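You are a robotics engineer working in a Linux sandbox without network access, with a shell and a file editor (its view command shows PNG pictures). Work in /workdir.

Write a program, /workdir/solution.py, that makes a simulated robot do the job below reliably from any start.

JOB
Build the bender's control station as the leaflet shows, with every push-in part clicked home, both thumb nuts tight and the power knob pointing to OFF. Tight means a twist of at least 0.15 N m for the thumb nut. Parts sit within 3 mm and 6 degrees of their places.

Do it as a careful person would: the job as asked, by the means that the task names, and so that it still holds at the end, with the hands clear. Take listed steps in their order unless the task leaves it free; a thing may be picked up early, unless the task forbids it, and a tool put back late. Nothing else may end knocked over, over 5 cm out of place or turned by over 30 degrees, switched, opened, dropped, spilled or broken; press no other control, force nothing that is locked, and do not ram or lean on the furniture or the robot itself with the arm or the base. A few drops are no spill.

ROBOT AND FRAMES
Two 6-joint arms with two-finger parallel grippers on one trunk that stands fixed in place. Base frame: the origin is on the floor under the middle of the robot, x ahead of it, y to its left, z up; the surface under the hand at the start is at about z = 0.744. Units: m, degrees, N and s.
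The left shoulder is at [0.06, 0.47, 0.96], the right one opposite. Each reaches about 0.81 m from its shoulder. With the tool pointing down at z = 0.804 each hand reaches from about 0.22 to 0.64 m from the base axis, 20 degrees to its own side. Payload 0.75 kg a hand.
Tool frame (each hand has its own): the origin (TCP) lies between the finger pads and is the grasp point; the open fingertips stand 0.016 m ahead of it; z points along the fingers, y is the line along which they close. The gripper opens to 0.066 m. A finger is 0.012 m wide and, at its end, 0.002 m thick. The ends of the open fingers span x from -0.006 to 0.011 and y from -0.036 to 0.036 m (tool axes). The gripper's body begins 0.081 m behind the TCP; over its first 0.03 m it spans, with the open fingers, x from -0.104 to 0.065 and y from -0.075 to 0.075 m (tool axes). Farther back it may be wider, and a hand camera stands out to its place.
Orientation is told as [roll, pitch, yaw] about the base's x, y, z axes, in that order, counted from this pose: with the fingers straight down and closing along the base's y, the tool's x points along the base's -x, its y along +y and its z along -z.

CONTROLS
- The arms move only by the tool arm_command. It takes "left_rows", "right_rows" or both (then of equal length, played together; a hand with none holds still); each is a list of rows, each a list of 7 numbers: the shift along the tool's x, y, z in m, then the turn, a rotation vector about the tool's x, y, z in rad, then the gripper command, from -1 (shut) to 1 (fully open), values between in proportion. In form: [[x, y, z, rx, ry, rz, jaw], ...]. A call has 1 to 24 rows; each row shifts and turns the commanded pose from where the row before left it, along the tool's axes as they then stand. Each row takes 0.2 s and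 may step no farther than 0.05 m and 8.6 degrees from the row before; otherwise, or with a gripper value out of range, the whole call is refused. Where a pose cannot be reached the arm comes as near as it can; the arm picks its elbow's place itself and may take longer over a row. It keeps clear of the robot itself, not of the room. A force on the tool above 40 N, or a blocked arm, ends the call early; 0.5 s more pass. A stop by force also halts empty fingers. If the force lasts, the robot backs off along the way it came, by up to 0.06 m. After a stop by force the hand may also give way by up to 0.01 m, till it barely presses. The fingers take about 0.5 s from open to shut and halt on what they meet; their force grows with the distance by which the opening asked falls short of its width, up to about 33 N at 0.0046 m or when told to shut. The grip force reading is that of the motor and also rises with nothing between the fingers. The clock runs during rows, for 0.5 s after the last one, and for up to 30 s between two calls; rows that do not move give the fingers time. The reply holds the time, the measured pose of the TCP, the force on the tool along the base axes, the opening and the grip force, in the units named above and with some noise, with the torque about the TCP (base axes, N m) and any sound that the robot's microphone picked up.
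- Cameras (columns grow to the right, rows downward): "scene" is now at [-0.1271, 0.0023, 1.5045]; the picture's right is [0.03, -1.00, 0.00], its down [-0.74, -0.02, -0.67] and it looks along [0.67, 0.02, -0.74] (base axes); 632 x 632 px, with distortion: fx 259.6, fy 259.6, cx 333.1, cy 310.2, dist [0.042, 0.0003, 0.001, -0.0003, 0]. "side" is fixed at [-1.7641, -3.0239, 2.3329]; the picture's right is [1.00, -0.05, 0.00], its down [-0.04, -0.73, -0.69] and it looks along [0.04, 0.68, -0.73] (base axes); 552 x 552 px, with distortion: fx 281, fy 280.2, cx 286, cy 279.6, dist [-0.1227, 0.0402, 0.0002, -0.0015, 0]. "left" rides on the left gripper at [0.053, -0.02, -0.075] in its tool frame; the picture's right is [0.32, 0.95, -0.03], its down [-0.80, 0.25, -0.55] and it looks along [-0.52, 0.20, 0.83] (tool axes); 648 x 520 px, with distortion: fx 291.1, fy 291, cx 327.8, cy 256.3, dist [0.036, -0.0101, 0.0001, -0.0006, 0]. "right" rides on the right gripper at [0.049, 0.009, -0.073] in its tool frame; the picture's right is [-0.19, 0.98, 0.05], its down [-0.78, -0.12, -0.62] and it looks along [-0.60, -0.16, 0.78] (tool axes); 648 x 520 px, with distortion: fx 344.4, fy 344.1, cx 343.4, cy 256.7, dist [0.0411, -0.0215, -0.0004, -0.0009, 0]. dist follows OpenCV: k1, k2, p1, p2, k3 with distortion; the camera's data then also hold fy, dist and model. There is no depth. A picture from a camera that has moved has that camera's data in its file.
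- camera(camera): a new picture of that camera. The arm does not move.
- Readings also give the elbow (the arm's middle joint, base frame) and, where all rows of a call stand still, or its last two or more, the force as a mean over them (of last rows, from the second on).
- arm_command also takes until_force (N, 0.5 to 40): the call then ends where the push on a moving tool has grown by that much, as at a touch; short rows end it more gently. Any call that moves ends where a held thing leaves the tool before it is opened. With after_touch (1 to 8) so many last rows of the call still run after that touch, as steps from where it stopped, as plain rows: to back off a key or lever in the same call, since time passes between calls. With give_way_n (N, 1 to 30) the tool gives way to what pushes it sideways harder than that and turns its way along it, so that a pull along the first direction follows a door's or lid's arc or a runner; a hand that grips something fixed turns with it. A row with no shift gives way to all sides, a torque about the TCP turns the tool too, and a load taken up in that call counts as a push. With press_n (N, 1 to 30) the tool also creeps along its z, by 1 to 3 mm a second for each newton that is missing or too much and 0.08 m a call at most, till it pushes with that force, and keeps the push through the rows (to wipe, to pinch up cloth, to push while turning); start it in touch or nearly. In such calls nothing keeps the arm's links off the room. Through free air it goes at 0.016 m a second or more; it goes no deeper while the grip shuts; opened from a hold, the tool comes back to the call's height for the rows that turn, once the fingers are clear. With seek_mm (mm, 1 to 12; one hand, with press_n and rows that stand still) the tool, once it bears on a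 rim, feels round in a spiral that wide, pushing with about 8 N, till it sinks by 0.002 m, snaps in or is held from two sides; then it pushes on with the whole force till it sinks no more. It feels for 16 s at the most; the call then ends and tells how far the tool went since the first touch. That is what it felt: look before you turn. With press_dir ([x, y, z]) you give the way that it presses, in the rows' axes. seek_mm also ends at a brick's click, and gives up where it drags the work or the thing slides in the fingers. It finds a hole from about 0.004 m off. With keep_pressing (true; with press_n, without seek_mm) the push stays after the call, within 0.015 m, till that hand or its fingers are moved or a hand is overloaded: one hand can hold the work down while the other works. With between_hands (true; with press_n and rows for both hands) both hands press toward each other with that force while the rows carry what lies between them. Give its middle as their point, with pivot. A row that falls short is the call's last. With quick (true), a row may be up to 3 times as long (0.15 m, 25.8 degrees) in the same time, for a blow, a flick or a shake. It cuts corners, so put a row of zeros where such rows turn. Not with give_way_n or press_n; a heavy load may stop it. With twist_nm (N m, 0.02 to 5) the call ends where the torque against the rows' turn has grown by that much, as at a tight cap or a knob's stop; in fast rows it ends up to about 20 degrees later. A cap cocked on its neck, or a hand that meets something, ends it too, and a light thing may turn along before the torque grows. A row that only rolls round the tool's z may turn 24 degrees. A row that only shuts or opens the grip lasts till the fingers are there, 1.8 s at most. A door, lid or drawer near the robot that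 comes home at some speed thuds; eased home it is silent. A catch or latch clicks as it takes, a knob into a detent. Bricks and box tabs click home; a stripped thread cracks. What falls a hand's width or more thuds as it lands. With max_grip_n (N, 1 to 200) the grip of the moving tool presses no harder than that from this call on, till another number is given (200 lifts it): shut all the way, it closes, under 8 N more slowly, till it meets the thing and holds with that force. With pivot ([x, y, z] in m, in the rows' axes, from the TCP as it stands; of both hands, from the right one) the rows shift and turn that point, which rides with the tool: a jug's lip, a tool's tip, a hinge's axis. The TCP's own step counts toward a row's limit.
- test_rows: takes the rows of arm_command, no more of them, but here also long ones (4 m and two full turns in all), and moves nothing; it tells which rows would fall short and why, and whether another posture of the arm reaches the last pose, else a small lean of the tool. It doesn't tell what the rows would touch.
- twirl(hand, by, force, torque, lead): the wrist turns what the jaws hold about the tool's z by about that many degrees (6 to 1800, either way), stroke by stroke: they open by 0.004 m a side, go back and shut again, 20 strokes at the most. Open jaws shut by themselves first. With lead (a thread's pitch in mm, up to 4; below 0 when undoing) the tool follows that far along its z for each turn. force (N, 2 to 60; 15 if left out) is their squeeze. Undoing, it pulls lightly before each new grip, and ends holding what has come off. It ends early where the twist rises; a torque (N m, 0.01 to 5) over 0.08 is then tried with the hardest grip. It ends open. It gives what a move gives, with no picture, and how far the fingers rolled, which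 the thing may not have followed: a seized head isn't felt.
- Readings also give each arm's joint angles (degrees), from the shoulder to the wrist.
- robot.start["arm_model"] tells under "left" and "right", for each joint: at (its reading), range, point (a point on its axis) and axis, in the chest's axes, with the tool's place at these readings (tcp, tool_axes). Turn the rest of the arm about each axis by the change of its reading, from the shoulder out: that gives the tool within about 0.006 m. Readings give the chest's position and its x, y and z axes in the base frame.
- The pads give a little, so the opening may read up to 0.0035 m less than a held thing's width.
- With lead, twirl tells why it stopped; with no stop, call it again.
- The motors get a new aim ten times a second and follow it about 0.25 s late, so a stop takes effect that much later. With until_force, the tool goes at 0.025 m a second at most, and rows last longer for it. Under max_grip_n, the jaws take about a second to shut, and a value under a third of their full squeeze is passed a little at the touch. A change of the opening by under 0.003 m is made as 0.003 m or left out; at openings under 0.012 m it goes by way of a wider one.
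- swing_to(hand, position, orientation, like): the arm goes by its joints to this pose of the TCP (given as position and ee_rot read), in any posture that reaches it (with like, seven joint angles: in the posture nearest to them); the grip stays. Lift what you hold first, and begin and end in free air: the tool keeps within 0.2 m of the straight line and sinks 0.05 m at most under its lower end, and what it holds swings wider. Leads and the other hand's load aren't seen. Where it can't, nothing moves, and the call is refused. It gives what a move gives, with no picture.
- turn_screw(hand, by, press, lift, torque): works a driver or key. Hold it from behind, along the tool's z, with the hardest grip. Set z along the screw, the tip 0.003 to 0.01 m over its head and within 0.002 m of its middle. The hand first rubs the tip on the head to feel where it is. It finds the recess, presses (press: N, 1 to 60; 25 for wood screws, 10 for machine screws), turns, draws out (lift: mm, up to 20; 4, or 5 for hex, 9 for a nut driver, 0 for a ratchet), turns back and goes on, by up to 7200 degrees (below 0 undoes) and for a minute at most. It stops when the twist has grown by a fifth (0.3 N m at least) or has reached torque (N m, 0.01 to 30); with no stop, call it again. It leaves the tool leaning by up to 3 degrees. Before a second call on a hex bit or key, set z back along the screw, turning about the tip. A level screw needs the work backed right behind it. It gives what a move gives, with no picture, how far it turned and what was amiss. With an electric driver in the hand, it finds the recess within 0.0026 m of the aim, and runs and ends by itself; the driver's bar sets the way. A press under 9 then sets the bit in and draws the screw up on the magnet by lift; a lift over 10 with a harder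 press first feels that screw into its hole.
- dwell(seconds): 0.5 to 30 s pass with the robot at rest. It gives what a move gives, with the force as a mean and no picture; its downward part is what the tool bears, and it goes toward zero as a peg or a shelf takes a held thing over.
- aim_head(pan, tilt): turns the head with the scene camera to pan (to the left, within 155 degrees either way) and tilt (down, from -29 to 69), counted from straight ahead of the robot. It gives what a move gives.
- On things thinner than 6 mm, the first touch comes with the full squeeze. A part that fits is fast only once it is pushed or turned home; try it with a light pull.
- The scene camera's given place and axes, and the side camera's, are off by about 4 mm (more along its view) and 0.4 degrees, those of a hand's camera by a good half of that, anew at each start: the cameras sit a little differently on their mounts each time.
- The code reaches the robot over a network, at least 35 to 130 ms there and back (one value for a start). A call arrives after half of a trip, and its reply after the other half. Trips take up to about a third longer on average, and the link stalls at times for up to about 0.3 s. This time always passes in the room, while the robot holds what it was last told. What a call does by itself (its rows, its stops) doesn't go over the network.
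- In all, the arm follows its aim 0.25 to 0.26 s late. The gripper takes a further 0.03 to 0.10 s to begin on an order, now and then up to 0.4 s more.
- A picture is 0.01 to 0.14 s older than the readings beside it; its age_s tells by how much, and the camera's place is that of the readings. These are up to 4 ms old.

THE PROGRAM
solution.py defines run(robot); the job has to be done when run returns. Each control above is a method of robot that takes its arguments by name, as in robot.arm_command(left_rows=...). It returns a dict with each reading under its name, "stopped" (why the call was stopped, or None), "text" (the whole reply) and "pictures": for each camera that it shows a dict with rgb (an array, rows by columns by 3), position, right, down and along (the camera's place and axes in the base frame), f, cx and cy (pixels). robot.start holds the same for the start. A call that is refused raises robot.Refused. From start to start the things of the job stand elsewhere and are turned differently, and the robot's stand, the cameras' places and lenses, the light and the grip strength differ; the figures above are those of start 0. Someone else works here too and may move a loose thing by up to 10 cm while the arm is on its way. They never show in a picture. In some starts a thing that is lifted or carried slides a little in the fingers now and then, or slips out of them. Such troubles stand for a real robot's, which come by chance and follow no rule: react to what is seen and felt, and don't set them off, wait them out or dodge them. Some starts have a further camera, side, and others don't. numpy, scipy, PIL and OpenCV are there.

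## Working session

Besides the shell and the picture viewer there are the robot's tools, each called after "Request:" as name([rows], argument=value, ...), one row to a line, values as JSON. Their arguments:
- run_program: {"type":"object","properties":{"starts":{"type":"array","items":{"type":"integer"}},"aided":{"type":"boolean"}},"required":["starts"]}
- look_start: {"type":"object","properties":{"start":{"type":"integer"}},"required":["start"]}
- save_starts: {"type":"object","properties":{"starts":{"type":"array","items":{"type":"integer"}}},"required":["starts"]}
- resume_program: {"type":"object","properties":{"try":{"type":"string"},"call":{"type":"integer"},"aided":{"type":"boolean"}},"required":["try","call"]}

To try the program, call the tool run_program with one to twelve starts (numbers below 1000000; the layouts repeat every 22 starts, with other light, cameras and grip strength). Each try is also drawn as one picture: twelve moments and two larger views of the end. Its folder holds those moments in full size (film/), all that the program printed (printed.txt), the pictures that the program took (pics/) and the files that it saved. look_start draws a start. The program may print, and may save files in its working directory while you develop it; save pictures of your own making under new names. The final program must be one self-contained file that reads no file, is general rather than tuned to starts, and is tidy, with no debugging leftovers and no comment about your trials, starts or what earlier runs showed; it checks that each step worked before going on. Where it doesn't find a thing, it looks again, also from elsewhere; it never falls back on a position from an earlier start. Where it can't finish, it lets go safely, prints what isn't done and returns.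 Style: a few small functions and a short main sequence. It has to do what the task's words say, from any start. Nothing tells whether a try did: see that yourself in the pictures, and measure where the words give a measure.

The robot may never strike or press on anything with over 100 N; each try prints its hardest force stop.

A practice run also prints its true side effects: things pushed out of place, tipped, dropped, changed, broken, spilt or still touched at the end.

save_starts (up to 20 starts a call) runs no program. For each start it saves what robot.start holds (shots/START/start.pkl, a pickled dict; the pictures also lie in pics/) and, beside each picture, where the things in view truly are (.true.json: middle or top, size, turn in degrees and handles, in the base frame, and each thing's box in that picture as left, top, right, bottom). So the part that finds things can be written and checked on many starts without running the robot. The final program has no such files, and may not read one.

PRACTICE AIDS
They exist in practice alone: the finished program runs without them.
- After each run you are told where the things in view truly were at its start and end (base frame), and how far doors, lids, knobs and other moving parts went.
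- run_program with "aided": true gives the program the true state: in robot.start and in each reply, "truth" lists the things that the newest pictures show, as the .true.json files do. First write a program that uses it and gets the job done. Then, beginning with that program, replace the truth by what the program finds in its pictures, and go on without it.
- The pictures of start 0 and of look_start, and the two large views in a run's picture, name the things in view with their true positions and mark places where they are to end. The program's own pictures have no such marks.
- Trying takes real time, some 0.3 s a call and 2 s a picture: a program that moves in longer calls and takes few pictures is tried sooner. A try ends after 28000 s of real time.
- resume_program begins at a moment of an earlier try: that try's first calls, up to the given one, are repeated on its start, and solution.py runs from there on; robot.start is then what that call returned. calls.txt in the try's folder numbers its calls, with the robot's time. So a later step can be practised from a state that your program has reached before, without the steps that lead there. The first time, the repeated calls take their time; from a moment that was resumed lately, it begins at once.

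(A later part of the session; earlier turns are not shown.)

```bash
cd /workdir/src && cat p9_main.py
```

```text
# ---------------------------------------------------------------- the job


def let_go(bench):
    """Sets down what is held and lifts the hands clear."""
    if hold := bench.hold:
        bench.rise(hold.arm)
        hold.look()
        set_down(hold, [hold.origin] + (free_poses(bench, hold.thing, hold.origin) if hold.thing in bench.loose else []))
    for arm in bench.out:
        if arm.jaw == 0:
            arm.relax()
            arm.grip(arm.opening + 10)
        bench.rise(arm)


def recover(bench):
    """Frees the hands and finds the things that have moved or been lost."""
    let_go(bench)
    while bench.astray:
        bench.find_closely(bench.astray[0], bench.arms, NEAR_STANDS)
        bench.astray.pop(0)
    if bench.last_seen is not None:
        bench.find_parts()
        bench.last_seen = None


def insist(bench, step, *details):
    """Repeats a step until it says that it is done, getting over what goes wrong on the way."""
    troubles, bench.shunned = [], []
    for _ in range(30):
        try:
            checkpoint(bench, step.__name__, *details)  #D
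            recover(bench)
            if step(bench, *details):
                return
        except Failed as trouble:
            dbg('TROUBLE', trouble)  #D
            troubles.append(str(trouble))
            bench.shunned += [true_tool(arm.side, arm.errors, arm.goal) for arm in bench.out]
            if troubles.count(str(trouble)) > 5:
                raise Hopeless(trouble) from None
    raise Hopeless("it took too many moves")


def lift(bench, thing, arm, grasp, width):
    dbg('LIFT', thing.kind.name, thing.middle.round(), arm.side, 'lean %.0f' % (180 - tilt_of(thing.pose @ grasp) / DEG), (arm.joints(thing.pose @ grasp) / DEG).round())  #D
    hold = pick(bench, thing, arm, grasp, width)
    arm.line(shift(z=45) @ arm.tool, 10)
    dbg(' lifted', thing.kind.name, arm.force)  #D
    hold.look()
    return hold


def drag(bench, big, goals):
    """Slides a big thing toward one of the goals, or first takes a part out of its way."""
    goal, bench.reserved, in_way, *grip = plan_drag(bench, big, goals)
    dbg('DRAG', big.kind.name, tw(goal), [p.kind.name for p in in_way], grip[0].side, tw(grip[1] @ DOWN))  #D
    if in_way:
        thing, *grip, stop = next_carry(bench, in_way)
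        return set_down(lift(bench, thing, *grip), stop)
    hold = pick(bench, big, *grip)
    bench.hold, bench.astray, bench.reserved = None, [big], []
    for T in blend(big.pose, goal, np.arange(1, 5) / 4):
        hold.arm.line(hold.tool_for(T), 10, touching=True)
        dbg('  drag', off(hold.pose, T), hold.arm.force, hold.arm.opening)  #D
    hold.arm.line(shift(*(goal - hold.pose)[:2, 3].clip(-20, 20)) @ hold.tool_for(goal), 5, touching=True)
    hold.release(16)


def fit(bench, kind, at):
    """Makes the next move toward having a thing of the kind in the seat; tells whether it sits there."""
    station, things = bench.station, [thing for thing in bench.loose + [bench.cover] if thing.kind is kind]
    if not things:
        return bench.find_parts(kind)
    if goals := handy_places(station):
        return drag(bench, station, goals)
    if kind is COVER_KIND and plan(bench, bench.cover, station.seat(at))[0] == np.inf:
        return drag(bench, bench.cover, nearer_places(bench.cover))
    thing, *grip, stop = next_carry(bench, things, station.seat(at))
    hold = lift(bench, thing, *grip)
    if stop:
        return set_down(hold, stop)
    if kind is COVER_KIND:
        put_cover_on(hold, at)
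        bench.station, bench.astray = thing, [thing]
        return True
    (start_nut if kind is NUT_KIND else push_in)(hold, at)
    bench.loose.remove(thing)
    station.fitted.append((kind, at))
    return True


def run(robot):
    robot = Spy(robot)  #D
    steps = [(kind, at) for kind in INNER + [COVER_KIND, NUT_KIND] + OUTER for at in kind.seats]
    bench = Bench(robot)  #T
    bench = restore(robot, RESUME, steps) if RESUME else Bench(robot)  #D
    try:
        bench.survey()  #T
        RESUME or bench.survey()  #D
        while steps:
            kind, at = steps[0]
            insist(bench, fit, kind, at)
            if kind is NUT_KIND:
                insist(bench, tighten, at)
            steps.pop(0)
        print("The control station is built.")
    except (Failed, Hopeless, robot.Refused) as trouble:
        print(f"Stopped, as {trouble}. Not done:", ", ".join(kind.name for kind, _ in steps))
    with suppress(Failed, robot.Refused):
        let_go(bench)
        final_look(bench)  #D
        bench.park()
```

```bash
cd /workdir/src && cat p1_geo.py p2_shapes.py p4_arm.py p5_cal.py
```

```text
"""Builds the bender's control station with two soft arms and their hand cameras.

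Lengths are in millimetres, angles in radians, poses are 4 x 4 matrices in the base frame.
"""
from contextlib import suppress
from copy import copy
from functools import cache, cached_property
from itertools import product

import cv2
import numpy as np
from scipy.spatial import ConvexHull
from scipy.spatial.transform import Rotation

# ---------------------------------------------------------------- geometry

DEG = np.pi / 180
X, Y, Z = 0, 1, 2
inv, norm = np.linalg.inv, np.linalg.norm


class Failed(Exception):
    """A step did not work, but may when it is tried again."""


class Hopeless(Exception):
    """The job cannot be finished."""


def pose(rot=np.eye(3), at=(0, 0, 0)):
    out = np.zeros(np.broadcast_shapes(np.shape(rot)[:-2], np.shape(at)[:-1]) + (4, 4))
    out[..., :3, :3], out[..., :3, 3], out[..., 3, 3] = rot, at, 1
    return out


def shift(x=0, y=0, z=0):
    return pose(at=np.stack(np.broadcast_arrays(x, y, z), -1))


def turn(axis, angle):
    out = np.tile(np.eye(4), np.shape(angle) + (1, 1))
    i, j = (axis + 1) % 3, (axis + 2) % 3
    out[..., i, i] = out[..., j, j] = np.cos(angle)
    out[..., j, i], out[..., i, j] = np.sin(angle), -np.sin(angle)
    return out


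def apply(T, points):
    return np.asarray(points, float) @ np.swapaxes(T[..., :3, :3], -1, -2) + (T[..., None, :3, 3] if T.ndim > 2 else T[:3, 3])


def twist(T):
    return np.concatenate([T[..., :3, 3], Rotation.from_matrix(T[..., :3, :3]).as_rotvec()], -1)


def nudge(v):
    return pose(Rotation.from_rotvec(v[..., 3:]).as_matrix(), v[..., :3])


def blend(a, b, share):
    """Poses on the straight way from a to b."""
    return a @ nudge(np.multiply.outer(share, twist(inv(a) @ b)))


def flat(x, y, z, yaw):
    return shift(x, y, z) @ turn(Z, yaw)


def yaw_of(T):
    return np.arctan2(T[..., 1, 0], T[..., 0, 0])


def wrap(angle):
    return (angle + np.pi) % (2 * np.pi) - np.pi


def tilt_of(T):
    return np.arccos(np.clip(T[..., 2, 2], -1, 1))


def unit(v):
    return v / (norm(v, axis=-1, keepdims=True) + 1e-12)


# ---------------------------------------------------------------- kinematics

DOWN = pose(np.diag([-1.0, 1, -1]))
HANDED = {"left": -1, "right": 1}
SHOULDER = {"left": np.array([60, 470, 960.1]), "right": np.array([60, -470, 960.1])}
UPPER, CRANK, FOREARM, HAND = np.hypot(300, 60), np.arctan2(60, 300), 299.6, 199.5
JOINT_LOW = np.array([-100, -70, 24, -100, 14, -172]) * DEG
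JOINT_HIGH = np.array([100, 70, 160, 100, 121, 172]) * DEG


def forward(side, q):
    g, q = HANDED[side], np.moveaxis(q, -1, 0)
    elbow = pose(at=SHOULDER[side]) @ turn(Z, g * q[0]) @ turn(Y, q[1]) @ shift(60, 0, 300)
    wrist = elbow @ turn(Y, q[2] - np.pi / 2) @ shift(FOREARM)
    return wrist @ turn(X, g * q[3]) @ turn(Y, q[4]) @ turn(X, g * q[5]) @ turn(Y, np.pi / 2) @ shift(z=HAND)


def inverse(side, T):
    g, w = HANDED[side], T[..., :3, 3] - HAND * T[..., :3, 2] - SHOULDER[side]
    bearing, d = np.arctan2(w[..., 1], w[..., 0]), norm(w, axis=-1)
    lift = np.arccos(np.clip((UPPER**2 + d * d - FOREARM**2) / (2 * UPPER * d), -1, 1))
    shoulder = np.arccos(w[..., 2] / d) - lift - CRANK
    elbow = np.arccos(np.clip((d * d - UPPER**2 - FOREARM**2) / (2 * UPPER * FOREARM), -1, 1)) + CRANK
    M = turn(Y, np.pi / 2 - shoulder - elbow) @ turn(Z, -bearing) @ T @ turn(Y, -np.pi / 2)
    return np.stack([g * bearing, shoulder, elbow, g * np.arctan2(M[..., 1, 0], -M[..., 2, 0]),
                     np.arccos(np.clip(M[..., 0, 0], -1, 1)), g * np.arctan2(M[..., 0, 1], M[..., 0, 2])], -1)


def slack(q):
    """How far the joints are inside their working ranges."""
    return np.minimum(q - JOINT_LOW, JOINT_HIGH - q).min(-1)


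def jacobian(side, q, point=(0, 0, 0)):
    T = forward(side, q + np.r_[np.zeros((1, 6)), 1e-5 * np.eye(6)]) @ pose(at=point)
    return np.c_[T[1:, :3, 3] - T[0, :3, 3], twist(T[1:] @ inv(T[0]))[:, 3:]].T / 1e-5


def leaning(at, bearing, lean, spin=0):
    """A tool pose whose fingers lean toward the bearing."""
    return pose(at=at) @ turn(Z, bearing) @ turn(Y, -lean) @ DOWN @ turn(Z, spin)


# ---------------------------------------------------------------- shapes


def rect(width, depth, z, x=0, y=0):
    return np.array([(1, 1, 0), (-1, 1, 0), (-1, -1, 0), (1, -1, 0)]) * [width / 2, depth / 2, 0] + [x, y, z]


def ring(diameter, z, x=0, y=0, n=32):
    a = np.arange(n) * 2 * np.pi / n
    return np.c_[np.cos(a), np.sin(a), 0 * a] * diameter / 2 + [x, y, z]


def box(width, depth, low, high, x=0, y=0):
    return np.r_[rect(width, depth, low, x, y), rect(width, depth, high, x, y)]


def rod(diameter, low, high, x=0, y=0):
    return np.r_[ring(diameter, low, x, y), ring(diameter, high, x, y)]


class Shape:
    """Convex solids and flat marks, with points along the edges that a camera can see."""

    def __init__(self, solids, marks=(), step=2.0):
        self.solids, self.corners, self.planes, edges = solids, np.vstack(solids), [], []
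        for solid in solids:
            hull = ConvexHull(solid)
            self.planes.append(np.unique(hull.equations.round(6), axis=0))
            for (face, k), other in np.ndenumerate(hull.neighbors):
                n1, n2 = hull.equations[[face, other], :3]
                if face < other and n1 @ n2 < 0.99999:
                    edges.append((*solid[np.delete(hull.simplices[face], k)], n1, n2, n1 @ n2 < 0.5))
        for mark in marks:
            edges += [(a, b, (0, 0, 1), (0, 0, 1), True) for a, b in zip(mark, np.roll(mark, 1, 0))]
        rows = []
        for a, b, n1, n2, sharp in edges:
            n = int(np.clip(round(norm(b - a) / step), 1, 60))
            rows += [(*(a + (b - a) * (k + 0.5) / n), *(unit(b - a) * min(norm(b - a) / n, step)), *n1, *n2, sharp)
                     for k in range(n)]
        self.points, self.runs, self.n1, self.n2, sharp = np.split(np.array(rows), [3, 6, 9, 12], 1)
        self.sharp, self.middle = sharp[:, 0] > 0, (self.corners.min(0) + self.corners.max(0)) / 2

    def hides(self, eye, points, margin=-0.05):
        hidden = np.zeros(len(points), bool)
        for planes in self.planes:
            rate = (points - eye) @ planes[:, :3].T + 1e-9
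            cut = (margin - planes[:, :3] @ eye - planes[:, 3]) / rate
            hidden |= np.where(rate < 0, cut, 0).max(1, initial=0) < np.where(rate > 0, cut, 1).min(1, initial=1)
        return hidden

    def visible(self, eye, most):
        front1, front2 = (((eye - self.points) * n).sum(1) > 0 for n in (self.n1, self.n2))
        index = np.flatnonzero((front1 != front2) | (self.sharp & front1))
        index = index[::len(index) // most + 1]
        return index[~self.hides(eye, self.points[index])]


STUDS = [(-100, 32), (100, 32)]
SOCKETS = ([(x, 31, 27.9, 31.9, 18.8, 18.8) for x in (-60, -18)] + [(x, 31, 14.8, 33.8, 8.7, 23.6) for x in (19, 45, 71)]
           + [(x, -26, 22, 30, 12.7, 18.8) for x in (-22.5, 22.5, 67.5)])
COLLARS = [(x, -22) for x in (-22.5, 22.5, 67.5)]
BASE = Shape([box(240, 120, 0, 4), np.r_[box(232.8, 112.8, 4, 9.2), rect(229, 109, 11)], box(29.2, 29.2, 11, 38.1, -67.5, -24)]
             + [box(w, d, 11, 17.9, x, y) for x, y, w, d, _, _ in SOCKETS]
             + [rod(d, low, high, *at) for at in STUDS for d, low, high in ((11.8, 11, 62.2), (5, 62.2, 73))],
             [rect(w, d, 17.9, x, y) for x, y, _, _, w, d in SOCKETS])
COVER = Shape([box(240, 120, 0, 60), box(23.7, 23.7, 60, 70.7, -67.5, -22), rod(30.1, 60, 62.2, 0, 34), rod(16.8, 62.2, 66.9, 0, 34)]
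              + [rod(28.5, 60, 70.8, *at) for at in COLLARS],
              [rect(169.7, 39.8, 60, 0, 35.9), rect(8.7, 14.6, 70.7, -67.5, -22), ring(10.5, 66.9, 0, 34)]
              + [ring(6.7, 60, *at, n=16) for at in STUDS] + [ring(20.6, 70.8, *at) for at in COLLARS])
LEAFLET = Shape([apply(turn(X, 58 * DEG), box(406, 292, -2, 0, 0, 146))], step=5)
LEAFLET_ROOM = [box(430, 200 - y, 0, 2 * y + 20, 0, 95 + y / 2) for y in range(0, 120, 10)]
SURROUNDINGS = [box(175, 1400, 0, 845, 87.5), box(150, 1400, 0, 915, 75), box(1100, 100, 0, 1100, 550, 710)]
FINGER_EDGES = np.array([[(16.03, 17.75, -20.11), (9.1, 2.6, 14.3)], [(7.9, -0.4, 15.3), (1.6, -0.43, 15.3)],
                         [(-1.6, -0.13, 12.2), (-14.58, 3.46, -23.72)]])
FINGER = np.array([(9, -0.4, 15.6), (-0.5, -0.4, 15.6), (9, 2, 15.8), (-0.5, 2, 15.8),
                   (22, 6, -50), (22, 31, -50), (-28, 7, -60), (-28, 35, -60)])


def on_fingers(points, opening):
    """Points of one finger, on each of the two."""
    return np.stack([(points + [0, opening / 2, 0]) * [1, side, 1] for side in (1, -1)])


RELAY = Shape([box(17.6, 17.6, 0, 8), box(26.6, 21.8, 8, 12), box(26.5, 21.7, 12, 41.7)], step=1.5)
FUSE = Shape([box(7, 23, 0, 8.4), box(12.8, 27.7, 8.4, 30.6)], step=1.5)
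BLOCK = Shape([box(11, 18, 0, 8.2), box(15.3, 27.3, 8.2, 31.3), box(5.3, 7.6, 31.3, 37.7)], step=1.5)
CAP = Shape([rod(17, 0, 11.3), np.r_[rod(22.6, 11.3, 20.1), ring(20.2, 22.2)]], [ring(20.2, 22.2)], step=1.5)
STOP = Shape([rod(17.2, 0, 11.5), rod(24, 11.5, 17.2), np.r_[rod(34.6, 17.2, 26.2), ring(23, 32)]], step=1.5)
LENS = Shape([np.r_[rod(26, 0, 19), ring(20, 23.3)]], [ring(20, 23.3)], step=1.5)
BULB = Shape([rod(9.4, 0, 9), np.r_[rod(12.5, 9, 18.2), ring(8.5, 21)]], [ring(8.5, 21)], step=1.5)
POINTER = np.array([(x, y, z) for x, y in ((6, -15.6), (-6, -15.6), (-6, 8.8), (0, 18.8), (6, 8.8)) for z in (16.5, 29.4)])
KNOB = Shape([box(8, 14, 0, 11.5), rod(27.9, 11.5, 16.5), POINTER], [rect(2.7, 15, 29.4, 0, 10.1)], step=1.5)
NUT = Shape([rod(14, 0, 5.2), rod(24, 5.2, 16.1)], [ring(6.6, 16.1, n=16)], step=1.5)


def finger_points():
    tip, root = FINGER[[[0, 1], [2, 3]]], FINGER[[[4, 6], [5, 7]]]
    edges = tip + np.multiply.outer(np.linspace(0, 1, 13) ** 1.6, root - tip)
    return np.linspace(edges[:, :, 0], edges[:, :, 1], 5).reshape(-1, 3)


def body_points(mount):
    """Points on the gripper's body with its cameras, and on the room that they sweep as the hand draws back."""
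    rail, bracket, camera = (grid.reshape(3, -1).T for grid in (
        np.mgrid[-35:35:5j, -100:100:13j, -72:-90:2j], np.mgrid[-104:35:9j, -45:45:6j, -81:-130:2j], np.mgrid[-13:13:3j, -13:13:3j, -22:1:2j]))
    return np.vstack([np.r_[rail, bracket, apply(mount, camera)] - (0, 0, back) for back in (0, 25, 50)])


FINGER_POINTS, ASKEW = finger_points(), 60


class Kind:
    """A kind of thing: how it looks, where and from which sides it is gripped, and where it goes."""

    def __init__(self, name, shape, hue, grip=None, turns=24, seats=(), rim=0, sides=range(0, 360, 15)):
        self.name, self.shape, self.hue, self.grip = name, shape, hue, np.array(grip)
        self.sides, self.turns, self.seats, self.rim = np.array(sides) * DEG, turns, seats, rim

    @cached_property
    def rests(self):
        """The ways in which it can lie, upright first."""
        weights = [ConvexHull(solid).volume for solid in self.shape.solids]
        corners = self.shape.corners - np.average([solid.mean(0) for solid in self.shape.solids], 0, weights)
        rests = [np.eye(4), turn(X, np.pi)]
        for quarter in range(max(4 // self.turns, 1)):
            rolled = turn(X, np.arange(181) * DEG) @ turn(Z, quarter * np.pi / 2)
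            height = -apply(rolled, corners)[..., 2].min(1)
            rests += [rolled[k] for k in range(50, 131) if height[k] <= height[k - 9:k + 10].min()]
        return rests

    def lying(self, rest, yaw, at, scale):
        """Its pose when it rests on the level of at, with its middle over that point."""
        turned = turn(Z, yaw) @ rest
        x, y, _ = apply(turned, self.shape.middle * scale)
        return pose(at=at) @ shift(-x, -y, -apply(turned, self.shape.corners * scale)[:, 2].min()) @ turned

    def alike(self, T):
        """The poses that cannot be told from T."""
        return T @ turn(Z, np.arange(self.turns) * 2 * np.pi / self.turns)

    @cache
    def grasps(self, arm, scale):
        """The tool's poses in the thing's frame, side by side; the widths gripped; how poor each hold is."""
        holds = np.array([(-4, 10, 0), (0, 10, 2), (1.5, 10, 5), (-4, 13.5, 8), (1.5, 14.5, 30)])
        side, lean, hold = (a.ravel() for a in np.meshgrid(self.sides, np.arange(-24, 24) * 7.5 * DEG, range(5), indexing="ij"))
        raised, depth, poor = holds[hold].T
        across = np.where((lean == 0) & (self.shape is NUT), 0.5, 4)
        tools = pose(at=self.grip * scale) @ flat(0, 0, raised, side) @ turn(Y, -lean) @ DOWN @ shift(-across, 0, -depth)
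        handle = max(k for k, planes in enumerate(self.shape.planes) if (planes @ np.r_[self.grip, 1]).max() < 0)
        widths = np.ptp(self.shape.solids[handle] @ tools[:, :3, 1].T, axis=0) * scale
        for k in range(len(tools)):
            points = apply(tools[k], np.r_[on_fingers(FINGER_POINTS, widths[k] + 4).reshape(-1, 3), arm.body]) / scale
            points = points[(abs(points - self.shape.middle) < np.ptp(self.shape.corners, axis=0) / 2 + 2).all(1)]
            if any(((points @ p[:, :3].T + p[:, 3]).max(1) < 1.5).any() for j, p in enumerate(self.shape.planes) if j != handle):
                poor[k] = np.inf
        askew = np.ptp(self.shape.planes[handle][:, :3] @ tools[:, :3, 1].T, axis=0) < 1.98
        return tools, widths, poor + ASKEW * askew


LEAFLET_KIND = Kind("leaflet", LEAFLET, "any")
BASE_KIND = Kind("base", BASE, "any", (-67.5, -24, 30), 1)
COVER_KIND = Kind("cover", COVER, "any", (22.5, -22, 67.5), 1, [(0, 0, 5.5)], 10.5, (30, 45, 60, 210, 225, 240))
NUT_KIND = Kind("thumb nut", NUT, "amber", (0, 0, 9.5), 24, [(*at, 60) for at in STUDS], rim=8)
INNER = [Kind("relay", RELAY, "amber", (0, 0, 34), 2, [(x, 31, 10) for x in (-60, -18)], 8),
         Kind("fuse carrier", FUSE, "white", (0, 0, 26), 2, [(x, 31, 10) for x in (19, 45, 71)], 8),
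         Kind("green contact block", BLOCK, "green", (0, 0, 26), 2, [(x, -26, 10) for x in (-22.5, 22.5)], 8),
         Kind("red contact block", BLOCK, "red", (0, 0, 26), 2, [(67.5, -26, 10)], 8)]
OUTER = [Kind("pilot bulb", BULB, "white", (0, 0, 15.5), 24, [(0, 34, 60)], rim=7),
         Kind("lamp lens", LENS, "amber", (0, 0, 15), 24, [(0, 34, 62.2)], rim=4.8),
         Kind("power knob", KNOB, "black", (0, -2, 24.5), 1, [(-67.5, -22, 59.3)], 11.5),
         Kind("green button cap", CAP, "green", (0, 0, 19.5), 24, [(-22.5, -22, 59.3)], rim=11.5),
         Kind("black button cap", CAP, "black", (0, 0, 19.5), 24, [(22.5, -22, 59.3)], rim=11.5),
         Kind("stop button cap", STOP, "red", (0, 0, 25), 24, [(67.5, -22, 59.3)], rim=11.5)]
PARTS = INNER + [NUT_KIND] + OUTER

# ---------------------------------------------------------------- arms

WIDE, TOUCH, CLICKS = 66, 7, ("snap", "click", "pop")
STIFFNESS, LIFTER = np.array([2.0, 3.7, 4.0, 2.0, 2.3, 1.0]) * 1000 / DEG, np.eye(6)[1]


def friction_lead(q, way):
    """How far the motors' aim has to be ahead of joints that are to move the given ways."""
    load = np.sin(q[1] + CRANK)
    middle = np.array([0, -0.7 - 1.1 * load, -0.45, 0, 0, 0])
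    return (middle + way * np.array([0.08, 0.7 + 0.45 * abs(load), 0.3, 0.12, 0.22, 0.15])) * DEG


def true_tool(side, errors, q):
    """The tool's pose for joint readings q, given the joints' offsets and the shoulder's."""
    return pose(at=SHOULDER[side]) @ nudge(errors[6:12]) @ pose(at=-SHOULDER[side]) @ forward(side, q + errors[:6])


class Arm:
    """One arm, moved in true coordinates, with its joints' friction allowed for."""

    def __init__(self, robot, side):
        self.robot, self.side, self.errors = robot, side, np.zeros(18)
        self.jaw, self.clicked, self.adrift = WIDE, False, True
        self.read(robot.start)
        self.aim, self.goal = self.q - np.array([0, 0.9, 0.3, 0, 0, 0]) * DEG, self.q
        self.way, self.trim = np.zeros(6), np.zeros(6)
        view = View(robot.start["pictures"][side])
        self.told_mount = inv(self.tool) @ view.told
        self.mount = pose(at=finger_offset(view, self.tool, self.opening)) @ self.told_mount
        self.body = body_points(self.mount)

    def read(self, reply):
        side = self.side
        rot = Rotation.from_euler("xyz", reply[side + "_ee_rot"], degrees=True).as_matrix()
        self.q = inverse(side, pose(rot, np.multiply(reply[side + "_position"], 1000)) @ DOWN)
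        self.opening = reply[side + "_width"] * 1000
        self.force = np.array(reply.get(side + "_mean force", reply[side + "_wrist_force"]))
        self.torque = reply[side + "_torque"][2]
        self.listen(reply)

    def listen(self, reply):
        self.clicked |= any(sound in line for line in reply["text"].splitlines() if line.startswith("heard") for sound in CLICKS)

    @property
    def tool(self):
        return true_tool(self.side, self.errors, self.q)

    def joints(self, T):
        seat = pose(at=SHOULDER[self.side])
        return inverse(self.side, seat @ inv(nudge(self.errors[6:12])) @ inv(seat) @ T) - self.errors[:6]

    def bearing(self, at):
        return np.arctan2(at[1] - SHOULDER[self.side][1], at[0] - SHOULDER[self.side][0])

    def look(self):
        reply = self.robot.camera(camera=self.side)
        self.listen(reply)
        view = View(reply["pictures"][self.side])
        view.arm, view.q = self, inverse(self.side, view.told @ inv(self.told_mount))
        view.tool = true_tool(self.side, self.errors, view.q)
        view.camera = view.tool @ nudge(self.errors[12:]) @ self.mount
        view.paint(view.clear, apply(view.tool, on_fingers(FINGER, self.opening)), 0, rim=4)
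        return view

    def send(self, aims, rest=0, **options):
        """Plays the motors' aims as rows; tells whether all were played."""
        rows, last = [], self.aim
        for aim in aims:
            way = forward(self.side, np.linspace(last, aim, 9))
            shifted, turned = 8 * norm(twist(inv(way[:-1]) @ way[1:]).reshape(-1, 2, 3), axis=2).max(0)
            count = int(max(shifted / 46, turned / ((23 if (aim == last)[:5].all() else 8) * DEG))) + 1
            poses, last = forward(self.side, np.linspace(last, aim, count + 1)), aim
            rows += list(twist(inv(poses[:-1]) @ poses[1:]) / [1000, 1000, 1000, 1, 1, 1])
        rows = [[*map(float, row.round(9)), float(2 * self.jaw / WIDE - 1)] for row in rows + [np.zeros(6)] * rest]
        self.aim = last
        for first in range(0, len(rows), 24):
            reply = self.robot.arm_command(**{self.side + "_rows": rows[first:first + 24]}, **options)
            self.read(reply)
            self.adrift |= bool(reply["stopped"]) or "out of reach" in reply["text"]
            if reply["stopped"]:
                self.aim = self.goal = self.q
                return False
        return True

    def anchor(self):
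        """Sets the motors' aim outright. Rows only add to it: small errors pile up, and after a stop it is not known."""
        was = self.tool  #D
        T = forward(self.side, self.aim) @ DOWN
        angles = Rotation.from_matrix(T[:3, :3]).as_euler("xyz", degrees=True)
        with suppress(self.robot.Refused):
            self.read(self.robot.swing_to(hand=self.side, position=(T[:3, 3] / 1000).tolist(), orientation=angles.tolist()))
            self.adrift = False
            print(Spy.n, self.side, *off(self.tool, was), *(self.trim / DEG).round(2), file=open('anchor.txt', 'a'))  #D

    def follow(self, path, touching=False, **options):
        """Takes the joints along the path, and learns from how far they end off it."""
        aims, edge = [], self.goal
        for q in path:
            moving = abs(q - edge) > np.where((q - edge) * self.way > 0, 0, 0.3 * DEG)
            self.way, edge = np.where(moving, np.sign(q - edge), self.way), np.where(moving, q, edge)
            aims.append(q + friction_lead(q, self.way) + self.trim)
        self.goal = path[-1]
        done = self.send(aims, **options)
        if done and not touching and self.force[2] < TOUCH:
            self.trim = (self.trim + 0.5 * (self.goal - self.q)).clip(-DEG, DEG)
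        return done

    def line(self, T, pace=20, **options):
        """Moves the tool straight to T, by at most about pace in a row."""
        start = true_tool(self.side, self.errors, self.goal)
        step = twist(inv(start) @ T)
        count = int(1.5 * max(norm(step[:3]), norm(step[3:]) * 330) / pace) + 1
        return self.follow(self.joints(blend(start, T, eased(count))), **options)

    def swing(self, T, pace=45):
        """Moves the joints evenly to T, with the tool's height changing evenly too."""
        if self.adrift:
            self.anchor()
        goal = self.joints(T)
        count = int(1.5 * max(norm(T[:3, 3] - self.tool[:3, 3]), abs(goal - self.q).max() * 330) / pace) + 2
        share = eased(count)
        poses = true_tool(self.side, self.errors, self.q + np.outer(share, goal - self.q))
        poses[:, 2, 3] = self.tool[2, 3] + share * (T[2, 3] - self.tool[2, 3])
        if not self.follow(self.joints(poses)):
            raise Failed(f"the {self.side} arm met something")
        self.anchor()

    def bear(self, T, point, force, rows=2, rest=0):
        """Pushes down through a point of the tool, by aiming the soft joints beyond the pose T."""
        self.goal = q = self.joints(T)
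        give = -force * jacobian(self.side, q + self.errors[:6], point)[2] / STIFFNESS
        return self.send(np.linspace(self.aim, q + friction_lead(q, LIFTER) + self.trim * LIFTER + give, rows + 1)[1:], rest)

    def relax(self):
        self.goal, self.way = self.q, np.zeros(6)
        self.follow([self.q], touching=True)

    def roll(self, angle, step=23 * DEG, **options):
        """Rolls the wrist alone to the angle, which grows clockwise."""
        aim = np.r_[self.aim[:5], HANDED[self.side] * angle]
        done = self.send(np.linspace(self.aim, aim, int(abs(aim[5] - self.aim[5]) / step) + 2)[1:], **options)
        self.goal = self.q
        return done

    def grip(self, opening, **options):
        self.jaw = np.clip(opening, 0, WIDE)
        self.send([], rest=1, **options)


def eased(count):
    return (1 - np.cos(np.arange(1, count + 1) * np.pi / count)) / 2


# ---------------------------------------------------------------- calibration


class Calibration:
    """Finds the arms' errors, the table's height and the kit's scale from many views of the big parts."""

    SPREAD = np.r_[np.array([1.5, 1, 1, 3, 3, 3]) * DEG, [4] * 3, [0.4 * DEG] * 3, [0.3] * 3, [0.25 * DEG] * 3]
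    NOISE = np.diag([0.15] * 3 + [0.08 * DEG] * 3) ** 2

    def __init__(self, arms):
        self.arms, self.table, self.scale = arms, TABLE, 1.0
        self.places, self.sightings = np.zeros((0, 3)), {arm: [] for arm in arms}

    def new_place(self, T):
        self.places = np.r_[self.places, [[T[0, 3], T[1, 3], yaw_of(T)]]]
        return len(self.places) - 1

    def place(self, index):
        x, y, yaw = self.places[index]
        return flat(x, y, self.table, yaw)

    def add(self, view, T, information, index, height=0):
        seen = inv(view.camera) @ T
        weight = np.linalg.cholesky(inv(inv(information) + self.NOISE)).T
        self.sightings[view.arm].append((view.q, seen[:3, :3], seen[:3, 3] / self.scale, weight, index, height))
        self.solve()

    def misses(self, state):
        (table, scale), places, out = state[36:38], state[38:].reshape(-1, 3), []
        for arm, errors in zip(self.arms, state[:36].reshape(2, 18)):
            if self.sightings[arm]:
                q, rot, at, weight, index, height = map(np.array, zip(*self.sightings[arm]))
                seen = true_tool(arm.side, errors, q) @ nudge(errors[12:]) @ arm.mount @ pose(rot, at * scale)
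                x, y, yaw = places[index].T
                out.append(np.einsum("nij,nj->ni", weight, twist(inv(seen) @ flat(x, y, table + height * scale, yaw))))
        return np.vstack(out)

    def solve(self):
        state = np.r_[self.arms[0].errors, self.arms[1].errors, self.table, self.scale, self.places.ravel()]
        usual = np.r_[np.zeros(36), TABLE, 1, state[38:]]
        hold = np.r_[self.SPREAD, self.SPREAD, 12, 0.06, np.tile([100, 100, 1], len(self.places))] ** -2.0
        for tolerance in (100, 30, 10, 5, 4):
            miss = self.misses(state)
            J = np.array([(self.misses(state + d) - miss).ravel() / 1e-6 for d in np.eye(len(state)) * 1e-6])
            weighted = J / np.repeat(1 + (norm(miss, axis=1) / tolerance) ** 2, 6)
            state -= np.linalg.solve(weighted @ J.T + np.diag(hold), weighted @ miss.ravel() + hold * (state - usual))
        self.arms[0].errors, self.arms[1].errors = state[:36].reshape(2, 18)
        (self.table, self.scale), self.places = state[36:38], state[38:].reshape(-1, 3)
        self.fit = norm(miss, axis=1)
```

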